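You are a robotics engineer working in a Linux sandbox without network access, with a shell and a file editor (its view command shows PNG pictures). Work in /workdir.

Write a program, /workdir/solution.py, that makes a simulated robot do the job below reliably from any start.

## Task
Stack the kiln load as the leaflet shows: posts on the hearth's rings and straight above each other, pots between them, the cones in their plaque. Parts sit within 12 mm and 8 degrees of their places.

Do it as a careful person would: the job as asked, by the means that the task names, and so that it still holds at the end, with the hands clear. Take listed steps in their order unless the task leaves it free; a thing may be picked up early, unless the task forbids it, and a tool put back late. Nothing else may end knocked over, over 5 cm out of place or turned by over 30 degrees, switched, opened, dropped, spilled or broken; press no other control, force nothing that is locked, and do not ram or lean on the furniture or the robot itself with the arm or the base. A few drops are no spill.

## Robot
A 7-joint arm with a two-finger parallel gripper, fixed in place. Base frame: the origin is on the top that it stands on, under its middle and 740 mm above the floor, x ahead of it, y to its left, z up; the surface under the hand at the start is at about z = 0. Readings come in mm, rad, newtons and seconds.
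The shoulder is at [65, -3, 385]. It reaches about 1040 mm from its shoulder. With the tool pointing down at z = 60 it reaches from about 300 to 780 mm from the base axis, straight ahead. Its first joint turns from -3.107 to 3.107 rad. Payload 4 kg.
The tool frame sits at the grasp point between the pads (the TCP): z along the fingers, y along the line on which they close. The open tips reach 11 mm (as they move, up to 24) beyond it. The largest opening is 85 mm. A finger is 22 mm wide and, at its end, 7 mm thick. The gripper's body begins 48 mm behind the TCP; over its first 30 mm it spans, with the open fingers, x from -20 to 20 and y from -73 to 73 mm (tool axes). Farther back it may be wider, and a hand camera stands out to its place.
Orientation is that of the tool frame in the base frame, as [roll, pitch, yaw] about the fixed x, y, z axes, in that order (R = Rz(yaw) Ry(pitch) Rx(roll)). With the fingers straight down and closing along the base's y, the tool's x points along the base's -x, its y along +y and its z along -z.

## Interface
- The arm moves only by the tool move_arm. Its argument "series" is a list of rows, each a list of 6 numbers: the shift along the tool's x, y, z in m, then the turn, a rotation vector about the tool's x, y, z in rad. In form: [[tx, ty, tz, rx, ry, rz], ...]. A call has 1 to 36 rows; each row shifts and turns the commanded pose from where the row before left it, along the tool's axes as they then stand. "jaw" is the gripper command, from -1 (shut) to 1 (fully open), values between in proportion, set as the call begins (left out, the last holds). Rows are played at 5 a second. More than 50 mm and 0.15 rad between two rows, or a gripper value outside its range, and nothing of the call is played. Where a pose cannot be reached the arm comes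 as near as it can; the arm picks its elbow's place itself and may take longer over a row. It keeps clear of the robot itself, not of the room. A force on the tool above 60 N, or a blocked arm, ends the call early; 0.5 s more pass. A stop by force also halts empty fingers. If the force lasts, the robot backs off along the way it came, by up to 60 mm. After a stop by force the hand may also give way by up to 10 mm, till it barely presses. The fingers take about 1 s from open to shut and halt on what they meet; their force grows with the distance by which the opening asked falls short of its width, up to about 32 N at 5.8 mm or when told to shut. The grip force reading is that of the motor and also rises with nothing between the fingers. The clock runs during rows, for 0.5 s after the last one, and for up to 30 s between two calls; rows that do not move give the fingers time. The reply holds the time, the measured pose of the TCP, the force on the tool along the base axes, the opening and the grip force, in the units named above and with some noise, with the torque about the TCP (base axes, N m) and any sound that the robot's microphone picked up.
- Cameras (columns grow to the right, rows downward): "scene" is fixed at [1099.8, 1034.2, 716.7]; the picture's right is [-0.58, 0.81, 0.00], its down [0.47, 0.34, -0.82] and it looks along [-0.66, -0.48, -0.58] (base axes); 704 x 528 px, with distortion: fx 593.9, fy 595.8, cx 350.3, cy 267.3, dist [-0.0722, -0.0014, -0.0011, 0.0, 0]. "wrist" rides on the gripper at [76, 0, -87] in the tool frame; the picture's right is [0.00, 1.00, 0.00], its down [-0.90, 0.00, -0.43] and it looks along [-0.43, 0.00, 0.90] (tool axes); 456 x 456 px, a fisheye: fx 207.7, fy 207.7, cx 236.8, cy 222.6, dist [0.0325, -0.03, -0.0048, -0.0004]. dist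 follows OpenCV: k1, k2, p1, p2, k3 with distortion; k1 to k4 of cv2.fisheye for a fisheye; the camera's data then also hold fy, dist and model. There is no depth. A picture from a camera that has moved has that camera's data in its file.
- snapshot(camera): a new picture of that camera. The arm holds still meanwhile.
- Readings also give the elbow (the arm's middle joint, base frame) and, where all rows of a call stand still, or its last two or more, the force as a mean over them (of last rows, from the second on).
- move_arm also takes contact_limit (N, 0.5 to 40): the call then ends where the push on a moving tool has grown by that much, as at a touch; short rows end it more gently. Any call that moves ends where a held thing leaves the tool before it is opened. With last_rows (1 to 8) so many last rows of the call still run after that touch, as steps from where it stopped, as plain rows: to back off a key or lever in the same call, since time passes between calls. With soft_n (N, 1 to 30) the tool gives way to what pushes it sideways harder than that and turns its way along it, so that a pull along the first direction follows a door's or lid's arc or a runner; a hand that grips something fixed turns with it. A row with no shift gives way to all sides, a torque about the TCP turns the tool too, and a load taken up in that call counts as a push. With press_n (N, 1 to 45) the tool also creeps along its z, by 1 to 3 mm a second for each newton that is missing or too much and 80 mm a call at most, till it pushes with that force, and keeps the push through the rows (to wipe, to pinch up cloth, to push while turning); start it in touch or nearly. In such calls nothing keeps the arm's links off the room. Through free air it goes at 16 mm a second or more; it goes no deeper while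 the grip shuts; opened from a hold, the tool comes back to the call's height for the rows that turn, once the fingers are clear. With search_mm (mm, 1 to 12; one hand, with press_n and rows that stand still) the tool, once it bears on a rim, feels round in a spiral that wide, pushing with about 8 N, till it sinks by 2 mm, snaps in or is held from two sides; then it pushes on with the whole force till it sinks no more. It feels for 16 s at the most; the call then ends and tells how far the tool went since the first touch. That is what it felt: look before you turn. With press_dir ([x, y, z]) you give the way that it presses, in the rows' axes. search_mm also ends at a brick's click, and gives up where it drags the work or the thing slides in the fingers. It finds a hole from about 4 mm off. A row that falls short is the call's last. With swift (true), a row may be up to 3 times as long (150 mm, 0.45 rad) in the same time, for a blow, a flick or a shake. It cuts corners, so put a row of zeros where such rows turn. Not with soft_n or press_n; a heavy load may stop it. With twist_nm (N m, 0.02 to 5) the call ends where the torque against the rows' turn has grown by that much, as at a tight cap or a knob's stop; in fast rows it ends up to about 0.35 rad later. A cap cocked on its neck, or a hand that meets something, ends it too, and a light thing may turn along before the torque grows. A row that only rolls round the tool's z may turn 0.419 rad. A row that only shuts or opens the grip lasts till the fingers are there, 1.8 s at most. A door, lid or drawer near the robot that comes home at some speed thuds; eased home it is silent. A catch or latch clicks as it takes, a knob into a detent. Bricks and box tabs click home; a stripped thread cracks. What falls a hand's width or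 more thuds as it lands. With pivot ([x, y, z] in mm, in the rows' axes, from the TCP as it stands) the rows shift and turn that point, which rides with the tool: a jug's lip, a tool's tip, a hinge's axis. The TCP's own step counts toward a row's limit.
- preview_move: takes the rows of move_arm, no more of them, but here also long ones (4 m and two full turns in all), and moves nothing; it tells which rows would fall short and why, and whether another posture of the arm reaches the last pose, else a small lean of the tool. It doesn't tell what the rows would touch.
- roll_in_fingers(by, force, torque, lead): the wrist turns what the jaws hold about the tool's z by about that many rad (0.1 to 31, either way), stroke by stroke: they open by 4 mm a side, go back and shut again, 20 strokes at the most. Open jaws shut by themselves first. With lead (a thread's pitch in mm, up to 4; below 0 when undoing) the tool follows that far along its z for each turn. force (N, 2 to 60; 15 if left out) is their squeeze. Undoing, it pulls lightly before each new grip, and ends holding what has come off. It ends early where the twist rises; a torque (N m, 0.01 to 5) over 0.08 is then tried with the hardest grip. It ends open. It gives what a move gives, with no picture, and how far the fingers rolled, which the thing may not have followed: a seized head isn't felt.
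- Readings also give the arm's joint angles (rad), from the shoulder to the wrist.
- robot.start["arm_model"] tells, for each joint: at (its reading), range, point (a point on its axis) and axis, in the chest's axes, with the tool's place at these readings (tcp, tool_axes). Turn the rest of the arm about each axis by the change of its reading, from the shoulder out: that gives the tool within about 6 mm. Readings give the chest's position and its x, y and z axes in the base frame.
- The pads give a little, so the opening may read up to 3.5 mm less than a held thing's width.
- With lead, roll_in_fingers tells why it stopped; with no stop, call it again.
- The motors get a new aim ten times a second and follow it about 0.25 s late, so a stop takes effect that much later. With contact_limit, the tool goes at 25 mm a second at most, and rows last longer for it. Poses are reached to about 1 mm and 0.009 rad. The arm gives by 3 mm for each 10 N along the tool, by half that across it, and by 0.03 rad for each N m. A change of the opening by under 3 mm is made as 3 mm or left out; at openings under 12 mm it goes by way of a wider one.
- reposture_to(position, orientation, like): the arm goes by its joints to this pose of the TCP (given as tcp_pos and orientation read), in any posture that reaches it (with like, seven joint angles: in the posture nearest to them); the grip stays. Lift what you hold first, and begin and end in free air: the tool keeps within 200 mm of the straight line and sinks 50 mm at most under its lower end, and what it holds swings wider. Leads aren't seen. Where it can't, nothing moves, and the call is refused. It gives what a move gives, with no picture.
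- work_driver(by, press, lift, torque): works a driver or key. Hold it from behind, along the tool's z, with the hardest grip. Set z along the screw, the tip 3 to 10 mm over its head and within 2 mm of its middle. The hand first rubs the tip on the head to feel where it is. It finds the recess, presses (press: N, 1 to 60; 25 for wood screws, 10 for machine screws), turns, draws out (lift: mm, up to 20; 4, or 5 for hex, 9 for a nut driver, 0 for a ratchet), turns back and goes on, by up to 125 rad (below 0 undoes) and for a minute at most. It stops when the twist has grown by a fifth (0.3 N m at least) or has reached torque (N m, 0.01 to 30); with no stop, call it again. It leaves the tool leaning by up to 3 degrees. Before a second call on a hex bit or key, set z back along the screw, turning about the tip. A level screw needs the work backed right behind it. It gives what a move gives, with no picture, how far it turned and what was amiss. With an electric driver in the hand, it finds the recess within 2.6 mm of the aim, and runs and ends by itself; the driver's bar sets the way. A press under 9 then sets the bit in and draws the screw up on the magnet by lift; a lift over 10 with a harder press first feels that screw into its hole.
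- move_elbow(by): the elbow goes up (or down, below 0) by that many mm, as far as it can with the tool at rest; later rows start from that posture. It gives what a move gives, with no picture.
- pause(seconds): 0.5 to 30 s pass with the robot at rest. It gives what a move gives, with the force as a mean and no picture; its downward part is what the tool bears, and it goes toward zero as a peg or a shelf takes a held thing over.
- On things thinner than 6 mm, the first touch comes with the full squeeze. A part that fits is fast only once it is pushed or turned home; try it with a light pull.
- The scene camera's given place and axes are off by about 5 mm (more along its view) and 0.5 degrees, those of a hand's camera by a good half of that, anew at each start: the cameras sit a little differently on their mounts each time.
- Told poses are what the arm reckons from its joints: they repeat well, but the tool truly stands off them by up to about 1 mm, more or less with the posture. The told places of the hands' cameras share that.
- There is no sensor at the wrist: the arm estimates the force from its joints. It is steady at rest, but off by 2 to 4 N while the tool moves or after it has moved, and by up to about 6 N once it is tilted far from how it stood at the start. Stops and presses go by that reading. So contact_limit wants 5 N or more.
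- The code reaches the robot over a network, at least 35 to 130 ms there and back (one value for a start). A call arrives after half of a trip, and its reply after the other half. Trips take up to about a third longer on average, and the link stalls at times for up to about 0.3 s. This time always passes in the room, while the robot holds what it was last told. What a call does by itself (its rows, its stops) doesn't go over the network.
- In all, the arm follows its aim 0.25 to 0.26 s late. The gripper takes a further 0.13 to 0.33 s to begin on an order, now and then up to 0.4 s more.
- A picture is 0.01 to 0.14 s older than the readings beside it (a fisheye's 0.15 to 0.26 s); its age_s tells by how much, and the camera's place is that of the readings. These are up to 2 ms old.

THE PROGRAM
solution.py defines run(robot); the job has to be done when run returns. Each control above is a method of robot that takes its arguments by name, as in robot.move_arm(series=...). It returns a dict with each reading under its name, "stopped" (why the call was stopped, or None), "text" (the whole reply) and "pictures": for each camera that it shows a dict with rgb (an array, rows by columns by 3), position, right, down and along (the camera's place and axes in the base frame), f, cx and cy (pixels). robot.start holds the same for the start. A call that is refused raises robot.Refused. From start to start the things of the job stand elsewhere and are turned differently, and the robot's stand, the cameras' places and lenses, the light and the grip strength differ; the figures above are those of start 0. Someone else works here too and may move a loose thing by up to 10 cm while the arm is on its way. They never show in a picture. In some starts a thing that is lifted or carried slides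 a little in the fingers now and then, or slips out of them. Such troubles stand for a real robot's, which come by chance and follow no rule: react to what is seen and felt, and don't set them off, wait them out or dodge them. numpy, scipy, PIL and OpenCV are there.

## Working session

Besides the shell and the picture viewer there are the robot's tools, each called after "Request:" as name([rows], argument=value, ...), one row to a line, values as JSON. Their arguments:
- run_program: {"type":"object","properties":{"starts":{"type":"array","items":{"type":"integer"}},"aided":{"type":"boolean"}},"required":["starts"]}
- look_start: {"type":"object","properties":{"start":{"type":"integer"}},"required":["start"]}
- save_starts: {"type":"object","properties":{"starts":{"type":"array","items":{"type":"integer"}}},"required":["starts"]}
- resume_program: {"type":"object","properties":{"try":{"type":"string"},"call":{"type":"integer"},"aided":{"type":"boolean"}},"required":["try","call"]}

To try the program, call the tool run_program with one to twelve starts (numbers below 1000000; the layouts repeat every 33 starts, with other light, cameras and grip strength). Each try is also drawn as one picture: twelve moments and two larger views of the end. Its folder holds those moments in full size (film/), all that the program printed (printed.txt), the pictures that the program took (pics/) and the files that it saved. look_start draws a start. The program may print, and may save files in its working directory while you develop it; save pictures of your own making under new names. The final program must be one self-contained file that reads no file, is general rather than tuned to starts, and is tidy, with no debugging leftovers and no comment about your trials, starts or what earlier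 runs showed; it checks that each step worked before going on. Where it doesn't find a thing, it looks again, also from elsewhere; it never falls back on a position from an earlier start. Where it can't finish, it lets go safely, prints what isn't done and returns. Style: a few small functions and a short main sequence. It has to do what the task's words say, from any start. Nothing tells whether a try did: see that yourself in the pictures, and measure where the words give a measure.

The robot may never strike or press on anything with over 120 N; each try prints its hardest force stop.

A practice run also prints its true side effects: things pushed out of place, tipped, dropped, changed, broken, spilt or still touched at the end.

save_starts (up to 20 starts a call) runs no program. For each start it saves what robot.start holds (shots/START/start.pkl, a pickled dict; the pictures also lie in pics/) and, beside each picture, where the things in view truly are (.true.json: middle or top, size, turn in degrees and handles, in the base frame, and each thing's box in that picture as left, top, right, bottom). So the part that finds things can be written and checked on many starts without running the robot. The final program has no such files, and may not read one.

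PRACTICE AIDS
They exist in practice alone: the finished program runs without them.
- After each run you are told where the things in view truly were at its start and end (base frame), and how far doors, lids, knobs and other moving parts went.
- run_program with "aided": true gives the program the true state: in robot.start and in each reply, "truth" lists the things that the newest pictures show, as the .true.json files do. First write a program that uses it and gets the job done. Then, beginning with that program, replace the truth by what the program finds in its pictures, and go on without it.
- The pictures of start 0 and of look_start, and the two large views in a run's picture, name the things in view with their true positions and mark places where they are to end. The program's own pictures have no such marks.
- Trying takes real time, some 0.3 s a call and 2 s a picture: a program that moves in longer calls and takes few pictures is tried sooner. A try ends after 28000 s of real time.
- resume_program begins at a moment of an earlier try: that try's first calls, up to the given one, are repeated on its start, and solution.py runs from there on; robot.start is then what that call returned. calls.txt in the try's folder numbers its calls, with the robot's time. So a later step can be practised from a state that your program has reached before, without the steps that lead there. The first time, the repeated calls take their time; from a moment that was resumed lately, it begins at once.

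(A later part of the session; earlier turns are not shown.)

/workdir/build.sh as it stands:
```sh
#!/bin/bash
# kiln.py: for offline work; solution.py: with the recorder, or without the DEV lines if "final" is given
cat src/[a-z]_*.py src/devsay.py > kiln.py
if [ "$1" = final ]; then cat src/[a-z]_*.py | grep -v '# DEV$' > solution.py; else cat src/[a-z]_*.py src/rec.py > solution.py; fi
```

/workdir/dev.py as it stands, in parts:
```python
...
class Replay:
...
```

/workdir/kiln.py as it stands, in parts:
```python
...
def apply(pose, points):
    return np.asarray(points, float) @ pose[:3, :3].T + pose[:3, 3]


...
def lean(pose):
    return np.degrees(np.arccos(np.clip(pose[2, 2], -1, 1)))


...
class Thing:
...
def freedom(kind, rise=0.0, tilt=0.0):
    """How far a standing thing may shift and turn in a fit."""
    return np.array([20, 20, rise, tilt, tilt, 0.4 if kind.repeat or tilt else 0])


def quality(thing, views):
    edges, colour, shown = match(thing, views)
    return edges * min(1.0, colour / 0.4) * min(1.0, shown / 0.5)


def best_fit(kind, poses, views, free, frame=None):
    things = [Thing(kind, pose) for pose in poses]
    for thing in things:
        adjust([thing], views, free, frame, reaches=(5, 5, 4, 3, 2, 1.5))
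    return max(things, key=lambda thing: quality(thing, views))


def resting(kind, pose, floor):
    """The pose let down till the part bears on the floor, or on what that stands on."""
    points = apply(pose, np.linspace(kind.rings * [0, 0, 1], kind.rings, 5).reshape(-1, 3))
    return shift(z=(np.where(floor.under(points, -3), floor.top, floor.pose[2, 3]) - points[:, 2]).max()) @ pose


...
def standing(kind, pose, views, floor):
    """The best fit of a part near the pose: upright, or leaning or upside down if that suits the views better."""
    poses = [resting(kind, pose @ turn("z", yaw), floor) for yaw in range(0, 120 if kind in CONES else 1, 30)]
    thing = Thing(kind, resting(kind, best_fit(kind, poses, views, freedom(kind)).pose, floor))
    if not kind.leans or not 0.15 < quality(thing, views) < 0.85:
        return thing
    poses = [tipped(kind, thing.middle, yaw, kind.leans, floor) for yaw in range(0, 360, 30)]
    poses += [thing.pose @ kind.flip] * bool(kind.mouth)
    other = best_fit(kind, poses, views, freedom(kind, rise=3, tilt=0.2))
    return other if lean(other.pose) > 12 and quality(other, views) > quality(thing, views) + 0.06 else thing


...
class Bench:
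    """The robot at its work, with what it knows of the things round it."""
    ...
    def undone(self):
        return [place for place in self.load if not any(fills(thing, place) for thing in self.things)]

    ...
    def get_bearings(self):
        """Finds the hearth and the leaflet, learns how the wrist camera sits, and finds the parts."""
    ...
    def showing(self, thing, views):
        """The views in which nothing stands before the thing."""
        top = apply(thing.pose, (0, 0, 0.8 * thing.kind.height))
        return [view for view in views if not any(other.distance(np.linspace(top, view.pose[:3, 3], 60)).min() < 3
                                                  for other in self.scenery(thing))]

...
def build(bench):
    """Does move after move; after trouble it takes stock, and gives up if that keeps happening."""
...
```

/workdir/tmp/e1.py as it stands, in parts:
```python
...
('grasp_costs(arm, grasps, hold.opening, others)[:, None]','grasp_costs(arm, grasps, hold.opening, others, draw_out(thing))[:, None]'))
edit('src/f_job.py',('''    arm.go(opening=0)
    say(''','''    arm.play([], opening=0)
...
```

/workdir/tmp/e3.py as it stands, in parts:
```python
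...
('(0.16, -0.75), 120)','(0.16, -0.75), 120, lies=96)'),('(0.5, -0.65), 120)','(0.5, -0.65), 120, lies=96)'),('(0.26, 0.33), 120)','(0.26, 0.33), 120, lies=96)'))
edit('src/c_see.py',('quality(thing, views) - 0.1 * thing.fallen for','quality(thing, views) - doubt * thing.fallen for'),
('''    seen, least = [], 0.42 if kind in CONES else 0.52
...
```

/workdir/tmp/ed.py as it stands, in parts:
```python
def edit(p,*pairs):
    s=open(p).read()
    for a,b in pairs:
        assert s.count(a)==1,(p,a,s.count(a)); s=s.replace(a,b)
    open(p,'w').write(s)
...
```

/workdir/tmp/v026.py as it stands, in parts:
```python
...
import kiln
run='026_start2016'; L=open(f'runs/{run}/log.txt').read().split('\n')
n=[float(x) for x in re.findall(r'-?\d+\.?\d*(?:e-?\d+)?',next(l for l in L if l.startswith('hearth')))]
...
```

```bash
cd /workdir && cat ed.py && python - <<'E'
from ed import edit
edit('src/c_see.py',
('''    thing = Thing(kind, resting(kind, best_fit(kind, poses, views, freedom(kind)).pose, floor))
    if not kind.leans''','''    for _ in range(2):
        poses = [resting(kind, best_fit(kind, poses, views, freedom(kind)).pose, floor)]
    thing = Thing(kind, poses[0])
    if not kind.leans'''),
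('''    return other if lean(other.pose) > 12 and quality(other, views) > quality(thing, views) + 0.06 else thing
''','''    lead = quality(other, views) - quality(thing, views)
    return other if lean(other.pose) > 12 and lead > (0.2 if other.inverted else 0.06) else thing
'''))
E
cp solution.py tmp/keep.py; ./build.sh; cp tmp/keep.py solution.py
cat > tmp/st36.py <<'E'
import sys,warnings; warnings.filterwarnings('ignore')
from dev import *
import kiln
for run in sys.argv[1:]:
    class Stop(Exception): pass
    def say(*a):
        l=' '.join(map(str,a))
        if l.startswith('   found'): print(run,l)
    kiln.say=say; kiln.DROP=lambda *a:0
    b=Bench(Replay(run)); t=time.time(); b.get_bearings(); print(time.time()-t)
E
OMP_NUM_THREADS=1 PYTHONPATH=$PYTHONPATH:/workdir python tmp/st36.py 036_start0; grep -E "found" runs/036_start0/log.txt | head -42
```

```text
def edit(p,*pairs):
    s=open(p).read()
    for a,b in pairs:
        assert s.count(a)==1,(p,a,s.count(a)); s=s.replace(a,b)
    open(p,'w').write(s)
def between(p,a,b,new):
    s=open(p).read(); i=s.index(a); j=s.index(b,i) if b else len(s); open(p,'w').write(s[:i]+new+s[j:])
036_start0    found shelf [100.24 379.41  56.  ] 0 0.92
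036_start0    found shelf [798.01 379.77  56.  ] 0 0.87
036_start0    found cup [742.98 252.16  23.  ] 0 0.92
036_start0    found cup [661.32 488.09  35.  ] 0 0.89
036_start0    found cup [667.03 367.7   35.  ] 0 0.89
036_start0    found dish [209.83 484.71  26.  ] 0 0.96
036_start0    found dish [207.41 313.63  26.  ] 0 0.94
036_start0    found dish [ 82.76 598.51  26.  ] 0 0.92
036_start0    found vase [607.7  588.93  43.  ] 0 0.91
036_start0    found vase [703.4  572.01  43.  ] 0 0.87
036_start0    found yellow cone [ 64.94 538.42  42.  ] 0 0.62
036_start0    found orange cone [186.36 549.88  42.  ] 0 0.69
036_start0    found purple cone [119.54 538.85  42.  ] 0 0.74
036_start0    found plaque [289.3  574.39  20.  ] 0 0.78
036_start0    found tall post [596.5  399.27  42.  ] 0 0.86
036_start0    found tall post [596.35 474.07  42.  ] 0 0.85
036_start0    found tall post [596.59 325.06  42.  ] 0 0.82
036_start0    found short post [301.38 399.29  32.  ] 0 0.9
036_start0    found short post [301.19 473.96  32.  ] 0 0.9
036_start0    found short post [301.31 324.56  32.  ] 0 0.86
036_start0    found shelf [ 99.37 379.17  56.  ] 0 0.93
036_start0    found shelf [798.05 379.89  56.  ] 0 0.88
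036_start0    found cup [742.52 252.1   23.  ] 0 0.92
036_start0    found cup [666.91 367.71  35.  ] 0 0.89
036_start0    found cup [661.35 488.35  35.  ] 0 0.89
036_start0    found dish [209.26 484.86  26.  ] 0 0.96
036_start0    found dish [206.9  313.24  26.  ] 0 0.94
036_start0    found dish [ 81.7  599.12  26.  ] 0 0.93
036_start0    found vase [607.97 589.69  43.  ] 0 0.92
036_start0    found vase [703.44 572.64  43.  ] 0 0.88
036_start0    found yellow cone [ 63.65 538.89  42.  ] 0 0.62
036_start0    found orange cone [185.61 550.31  42.  ] 0 0.7
036_start0    found purple cone [118.48 539.31  42.  ] 0 0.75
036_start0    found plaque [288.79 575.    20.  ] 0 0.78
036_start0    found tall post [596.56 399.33  42.  ] 0 0.86
036_start0    found tall post [596.52 474.24  42.  ] 0 0.85
036_start0    found tall post [596.64 324.89  42.  ] 0 0.82
036_start0    found short post [300.78 474.1   32.  ] 0 0.9
036_start0    found short post [300.95 399.17  32.  ] 0 0.9
036_start0    found short post [300.89 324.31  32.  ] 0 0.86
29.422391414642334
   found shelf [100.23 379.41  56.  ] 0 0.92
   found shelf [797.99 379.77  56.  ] 0 0.87
   found cup [661.36 488.1   35.  ] 0 0.89
   found cup [667.  367.7  35. ] 0 0.89
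   found cup [737.11 254.21  23.  ] 0 0.8
   found dish [209.84 484.71  26.  ] 0 0.96
   found dish [207.53 313.55  26.  ] 0 0.94
   found dish [ 82.77 598.44  26.  ] 0 0.92
   found vase [607.68 588.96  43.  ] 0 0.91
   found vase [703.41 572.02  43.  ] 0 0.87
   found yellow cone [ 64.97 538.79  42.  ] 0 0.62
   found orange cone [186.37 549.85  42.  ] 0 0.69
   found purple cone [119.38 539.1   42.  ] 0 0.74
   found plaque [289.31 574.39  20.  ] 0 0.78
   found tall post [596.49 399.27  42.  ] 0 0.86
   found tall post [596.36 474.08  42.  ] 0 0.85
   found tall post [596.6  325.06  42.  ] 0 0.82
   found short post [301.38 399.29  32.  ] 0 0.9
   found short post [301.19 473.95  32.  ] 0 0.9
   found short post [301.3  324.56  32.  ] 0 0.86
   found shelf [ 99.37 379.16  56.  ] 0 0.93
   found shelf [798.06 379.9   56.  ] 0 0.88
   found cup [666.92 367.7   35.  ] 0 0.89
   found cup [661.34 488.37  35.  ] 0 0.89
   found cup [745.08 248.58  22.85] 170 0.85
   found dish [209.26 484.86  26.  ] 0 0.96
   found dish [206.98 313.1   26.  ] 0 0.94
   found dish [ 81.66 599.09  26.  ] 0 0.93
   found vase [607.96 589.7   43.  ] 0 0.92
   found vase [703.41 572.65  43.  ] 0 0.88
   found yellow cone [ 63.78 538.79  42.  ] 0 0.62
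   found orange cone [185.61 550.27  42.  ] 0 0.7
   found purple cone [118.51 539.25  42.  ] 0 0.75
   found plaque [288.79 574.98  20.  ] 0 0.78
   found tall post [596.55 399.33  42.  ] 0 0.86
   found tall post [596.51 474.24  42.  ] 0 0.85
   found tall post [596.64 324.9   42.  ] 0 0.82
   found short post [300.75 474.11  32.  ] 0 0.9
   found short post [300.95 399.18  32.  ] 0 0.9
   found short post [300.88 324.31  32.  ] 0 0.86
TROUBLE no cup was found that can be brought to its place 109
   found shelf [ 99.3  379.02  56.  ] 0 0.91
```

```bash
cd /workdir; grep -n -v -E "guess|picture" runs/036_start15/log.txt | sed -n '/SHALLOW/,$p' | cut -c1-170 | grep -v -E "found (cup|dish|vase|yellow|orange|purple|plaque|tall)" | head -120
```

```text
183:   SHALLOW 16 shut 8.2
184:   up 25 8.6
185:   up 289.8373878682506 10.1 28.8
186:   TRUE held round kiln shelf [  5.  -1. 226.] 36
187:   touch [ 0.43 -0.13 -4.24] [2.1, 0.7, 1.6] False 8.2
189:   refit shelf [ 1.08 -3.38  0.  ] 0.0 [0.25 0.87 1.  ] [ 532.58 -110.22  108.  ]
190:TROUBLE the shelf is not where it was put 168
195:   refit shelf [-0.17 -1.54  0.  ] 0.0 [0.23 0.64 3.44] [ 531.33 -108.38  108.  ]
204:   found shelf [271.06 126.35  56.  ] 0 0.93
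205:   found shelf [ 544.4  -126.51  112.  ] 0 0.84
228:   found short post [480.13  50.48  32.  ] 0 0.92
229:   found short post [427.21  -2.41  32.  ] 0 0.91
230:   found short post [374.3  -55.25  32.  ] 0 0.85
231:STEP shelf [ 531.5  -106.85  108.  ] 1 1 1
232:   options 528 [693, 696, 697]
233:   from shelf [ 544.4  -126.51  108.  ] to [ 531.5  -106.85  108.  ] tilt 87 86 width 8
235:   refit tall post [0.31 2.91 0.  ] 0.0 [0.71 0.94 0.77] [514.95 -40.35  48.  ]
237:   refit short post [-1.4  0.7  0. ] 0.0 [0.43 0.81 0.8 ] [425.8   -1.71  12.  ]
238:TROUBLE a short post has moved 194
243:   refit tall post [ 0.16 -2.11  0.  ] 0.0 [0.45 0.88 2.  ] [515.11 -42.46  48.  ]
248:   found shelf [271.17 126.23  56.  ] 0 0.93
277:   found short post [480.06  50.41  32.  ] 0 0.92
278:   found short post [427.17  -2.51  32.  ] 0 0.9
279:   found short post [374.04 -55.17  32.  ] 0 0.85
284:   refit cup [-3.    6.43  0.  ] 0.0 [0.04 0.39 7.42] [ 542.06 -149.67   48.  ]
285:   refit cup [0.63 0.57 0.  ] 0.0 [0.16 0.36 6.48] [568.66 -70.08  48.  ]
286:   refit cup [ 2.96 -0.8   0.  ] 0.0 [0.16 0.39 6.45] [482.   -94.35  48.  ]
287:   refit tall post [2.68 1.64 0.  ] 0.0 [0.01 0.67 7.39] [ 487.61 -153.35   48.  ]
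288:   refit tall post [2.02 2.17 0.  ] 0.0 [0.01 0.59 6.23] [ 598.24 -123.07   48.  ]
290:   found shelf [271.42 126.55  56.  ] 0 0.93
317:   found short post [480.07  50.58  32.  ] 0 0.9
318:   found short post [427.25  -2.27  32.  ] 0 0.89
319:   found short post [374.36 -55.    32.  ] 0 0.83
320:STEP tall post [ 484.37 -153.77   48.  ] 0 0 0
321:   options 0 []
322:TROUBLE no tall post was found that can be brought to its place 233
329:   found shelf [271.18 126.16  56.  ] 0 0.94
364:   found short post [480.1  50.5  32. ] 0 0.91
365:   found short post [427.24  -2.44  32.  ] 0 0.9
366:   found short post [374.31 -55.25  32.  ] 0 0.85
373:   found shelf [271.52 126.5   56.  ] 0 0.93
400:   found short post [480.09  50.59  32.  ] 0 0.9
401:   found short post [427.33  -2.22  32.  ] 0 0.9
402:   found short post [374.49 -55.06  32.  ] 0 0.82
403:STEP tall post [ 484.37 -153.77   48.  ] 0 0 0
404:   options 0 []
405:TROUBLE no tall post was found that can be brought to its place 271
414:   found shelf [271.17 126.35  56.  ] 0 0.93
453:   found short post [480.06  50.52  32.  ] 0 0.91
454:   found short post [427.21  -2.22  32.  ] 0 0.9
455:   found short post [374.16 -55.03  32.  ] 0 0.85
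461:   found shelf [271.44 126.69  56.  ] 0 0.93
489:   found short post [480.05  50.66  32.  ] 0 0.9
490:   found short post [427.18  -2.03  32.  ] 0 0.89
491:   found short post [374.29 -54.76  32.  ] 0 0.83
492:STEP tall post [ 484.37 -153.77   48.  ] 0 0 0
493:   options 0 []
494:TROUBLE no tall post was found that can be brought to its place 309
501:   found shelf [271.36 126.16  56.  ] 0 0.93
537:   found short post [480.25  50.39  32.  ] 0 0.91
538:   found short post [427.37  -2.47  32.  ] 0 0.9
539:   found short post [374.33 -55.12  32.  ] 0 0.85
546:   found shelf [271.46 126.57  56.  ] 0 0.93
572:   found short post [480.17  50.56  32.  ] 0 0.9
573:   found short post [427.35  -2.21  32.  ] 0 0.89
574:   found short post [374.4 -54.9  32. ] 0 0.83
```

```bash
cd /workdir && grep -h -E "TROUBLE" runs/0{24,25,27,30,32,33}*/log.txt | sed 's/ [0-9]*$//' | sort | uniq -c | sort -rn; cat runs/034*/printed.txt | sort | uniq -c | sort -rn
```

```text
     11 TROUBLE the cup is not where it was
      5 TROUBLE the short post is not where it was
      5 TROUBLE no dish was found that can be brought to its place
      4 TROUBLE stopped in row 4: the held thing left the tool; the commanded pose is now the measured one
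      4 TROUBLE no short post was found that can be brought to its place
      2 TROUBLE the dish is not where it was
      2 TROUBLE the arm fell short
      1 TROUBLE the purple cone is not held as it should be
      1 TROUBLE the plaque is not where it was
      1 TROUBLE the fingers missed the vase
      1 TROUBLE the fingers missed the cup
      1 TROUBLE stopped in row 6: the held thing left the tool; the commanded pose is now the measured one
      1 TROUBLE stopped in row 5: the held thing left the tool; the commanded pose is now the measured one
      1 TROUBLE no free way
      1 TROUBLE no cup was found that can be brought to its place
      1 TROUBLE a dish has moved
     11 The kiln load is stacked.
      4 Looking again: no shelf was found that can be brought to its place.
      2 Looking again: stopped in row 5: the held thing left the tool; the commanded pose is now the measured one.
      1 Not in place: shelf, vase, vase, plaque, yellow cone, orange cone, purple cone.
      1 Looking again: the short post is not where it was.
      1 Looking again: the shelf is not where it was put.
      1 Looking again: the dish is not where it was.
```

```bash
cd /workdir && python - <<'E'
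from ed import edit
edit('src/f_job.py',
('''        """The views in which nothing stands before the thing."""
        top = apply(thing.pose, (0, 0, 0.8 * thing.kind.height))
''','''        """The views in which nothing stands before the thing or lies on it."""
        top = apply(thing.pose, np.outer((0.8, 1), (0, 0, thing.kind.height)))
'''))
E
cp solution.py tmp/keep.py; ./build.sh; cp tmp/keep.py solution.py
cat > tmp/rp.py <<'E'
import sys,warnings; warnings.filterwarnings('ignore')
from dev import *
import kiln
# replays a run open-loop and lists steps, troubles and low refits
for run in sys.argv[1:]:
    old=[l.rstrip('\n') for l in open(f'runs/{run}/log.txt') if l.startswith(('STEP','TROUBLE'))]; new=[]
    class Stop(Exception): pass
    def say(*a):
        l=' '.join(map(str,a))
        if l.startswith(('STEP','TROUBLE')): new.append(l); print(run,l,flush=True)
        if l.startswith('   found shelf'): print(run,l,flush=True)
    kiln.say=say; kiln.DROP=lambda *a:0
    b=Bench(Replay(run))
    try: b.get_bearings(); build(b); print(run,'done',len(b.undone()),flush=True)
    except Exception as e: print(run,repr(e))
E
cat tmp/mock.py | head -60
```

```text
import sys,warnings; warnings.filterwarnings('ignore')
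from dev import *
import kiln
LAY=pickle.load(open('tmp/layouts.pkl','rb'))
class Mock:
    def __init__(s,n): s.start=lib.load(n)
def world(n):
    d=LAY[n]; H=Thing(HEARTH,d['H']); things=[Thing(PARTS[i],p) for i,p in d['things'] if not(PARTS[i] is ORANGE and apply(inv(H.pose),p[:3,3])[1]<0)]
    if not any(t.kind is ORANGE for t in things): things.append(Thing(ORANGE,H.pose@shift(-275,140,0)))
    fx=[TABLE,*ROBOT_STAND,H,*ware_board(H.pose),Thing(LEAFLET,d['L']),back_wall(H.pose)]
    return H,things,fx
def goto(a,goal,balls,obs):
    r=route(a,a.joints[4],a.pose,goal,balls,obs); a.reading={**a.reading,'joint angles':a.postures(goal[None],r[1][-1,4])[0]}; a.pose=goal
    return a.forward(r[1])[0][:,2,3].round(),np.abs(np.diff(r[1],axis=0)).max(1).sum().round(1)
def line_to(a,goal): a.reading={**a.reading,'joint angles':a.postures(goal[None],a.joints[4])[0]}; a.pose=goal
def sim(n,verbose=False):
    H,things,fx=world(n); a=Arm(Mock(n)); done=[]; t0=time.time(); notes=[]
    rk=[]; kiln.say=lambda *x: rk.append(x[1]) if x[0]=='route' else 0
    cnt=[0]; old=kiln.rehearse
    def reh(*x): cnt[0]+=1; return old(*x)
    kiln.rehearse=reh
    goto(a,H.pose@shift(210,10,260)@aim(45,15),load_balls(85),fx+things)
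    for place in kiln_load(H.pose):
        cnt[0]=0; rk.clear(); t1=time.time()
        sp=[t for t in things if t.kind is place.kind and t not in done]
        if place.kind is SHELF: sp=[max(sp,key=lambda t:norm(t.pose[:2,3]))]
        m=plan_move(a,sp,place,fx+things)
        if m is None:
            notes.append(f'FAIL {place.kind.name}'); t=next(t for t in things if t.kind is place.kind and t not in done); t.pose=place.pose; done.append(t); continue
        others=[t for t in fx+things if t is not m.thing]; near,hover=way_out(m.grasp); rel=m.release
        r1=goto(a,hover,load_balls(max(a.width,m.hold.opening)),fx+things); line_to(a,m.grasp); q1=a.joints; line_to(a,lift_off(m.thing,m.grasp)[-1])
        r2=goto(a,shift(z=ABOVE)@rel,load_balls(m.hold.width,place.kind,m.hold.carrying),others); line_to(a,rel); q2=a.joints; line_to(a,way_out(rel)[-1])
        a.reading['gripper_width']=m.hold.release
        g1=gaps(np.array([m.grasp,near]),hand_balls(m.hold.opening),others).min(); g2=gaps(np.array([rel,way_out(rel)[0]]),hand_balls(m.hold.release),others).min()
        line=f"{place.kind.name} at {m.thing.pose[:2,3].round()} tilt {180-lean(m.grasp):.0f}/{180-lean(rel):.0f} az {(bearing(m.grasp[:3,2])+180-bearing(H.pose[:3,0]))%360:.0f}/{(bearing(rel[:3,2])+180-bearing(H.pose[:3,0]))%360:.0f} gap {g1:.0f}/{g2:.0f} tries {cnt[0]} r{rk[-2:]} {r2[0] if place.kind is SHELF else ''}"
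        if verbose: print(line,f'w {m.hold.width} {r1} {r2}',q1,q2,f'{time.time()-t1:.1f}s',flush=True)
        elif cnt[0]>1 or (min(g1,g2)<5 and place.kind not in CONES+[PLAQUE]) or place.kind is SHELF or 180-lean(rel)>40: notes.append(line)
        m.thing.pose=m.goal; done.append(m.thing)
    kiln.rehearse=old
    print(n,f'{time.time()-t0:.0f}s','; '.join(notes),flush=True)
if __name__=='__main__':
    for n in sys.argv[1:]: sim(int(n),len(sys.argv)==2)
```

```bash
cd /workdir && rm -rf tmp/src_v13 && cp -r src tmp/src_v13 && ./build.sh final && python -m py_compile solution.py && awk 'length>120' solution.py; grep -n -E "DEV|say\(|DROP|Recorder|open\(" solution.py; wc -l solution.py; cp solution.py tmp/final_v13.py; md5sum solution.py; python -m pyflakes solution.py 2>&1 | head; (OMP_NUM_THREADS=1 PYTHONPATH=$PYTHONPATH:/workdir timeout 500 python tmp/rp.py 033_start2047 2>&1 | cut -c1-120 | tail -30)
```

```text
1223 solution.py
749f5e3bffa7b5ee927c237cf002a59f  solution.py
python3.13: No module named pyflakes
033_start2047    found shelf [798.2  379.59  56.  ] 0 0.84
033_start2047    found shelf [ 99.57 379.96  56.  ] 0 0.92
033_start2047    found shelf [798.25 379.66  56.  ] 0 0.86
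033_start2047 STEP tall post [448.76 333.58  48.  ] 0 3 3
033_start2047 STEP tall post [506.41 433.29  48.  ] 0 2 2
033_start2047 STEP tall post [391.23 433.36  48.  ] 0 1 1
033_start2047 STEP cup [448.84 452.61  48.  ] 0 3 3
033_start2047 STEP cup [403.29 373.84  48.  ] 0 2 2
Looking again: the cup is not where it was.
033_start2047 TROUBLE the cup is not where it was 99
033_start2047    found shelf [ 99.47 379.84  56.  ] 0 0.93
033_start2047    found shelf [798.28 379.89  56.  ] 0 0.88
033_start2047 STEP cup [403.29 373.84  48.  ] 0 2 2
033_start2047 STEP cup [494.28 373.78  48.  ] 0 1 1
033_start2047 STEP shelf [448.8  400.08 108.  ] 0 1 1
Looking again: the arm fell short.
033_start2047 TROUBLE the arm fell short 170
033_start2047 STEP shelf [448.8  400.08 108.  ] 0 0 0
Looking again: no shelf was found that can be brought to its place.
033_start2047 TROUBLE no shelf was found that can be brought to its place 236
033_start2047 STEP shelf [448.8  400.08 108.  ] 0 0 0
Looking again: no shelf was found that can be brought to its place.
033_start2047 TROUBLE no shelf was found that can be brought to its place 297
033_start2047 STEP shelf [448.8  400.08 108.  ] 0 0 0
Looking again: no shelf was found that can be brought to its place.
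033_start2047 TROUBLE no shelf was found that can be brought to its place 356
033_start2047 STEP shelf [448.8  400.08 108.  ] 0 0 0
Looking again: no shelf was found that can be brought to its place.
033_start2047 TROUBLE no shelf was found that can be brought to its place 421
033_start2047 IndexError('list index out of range')
```

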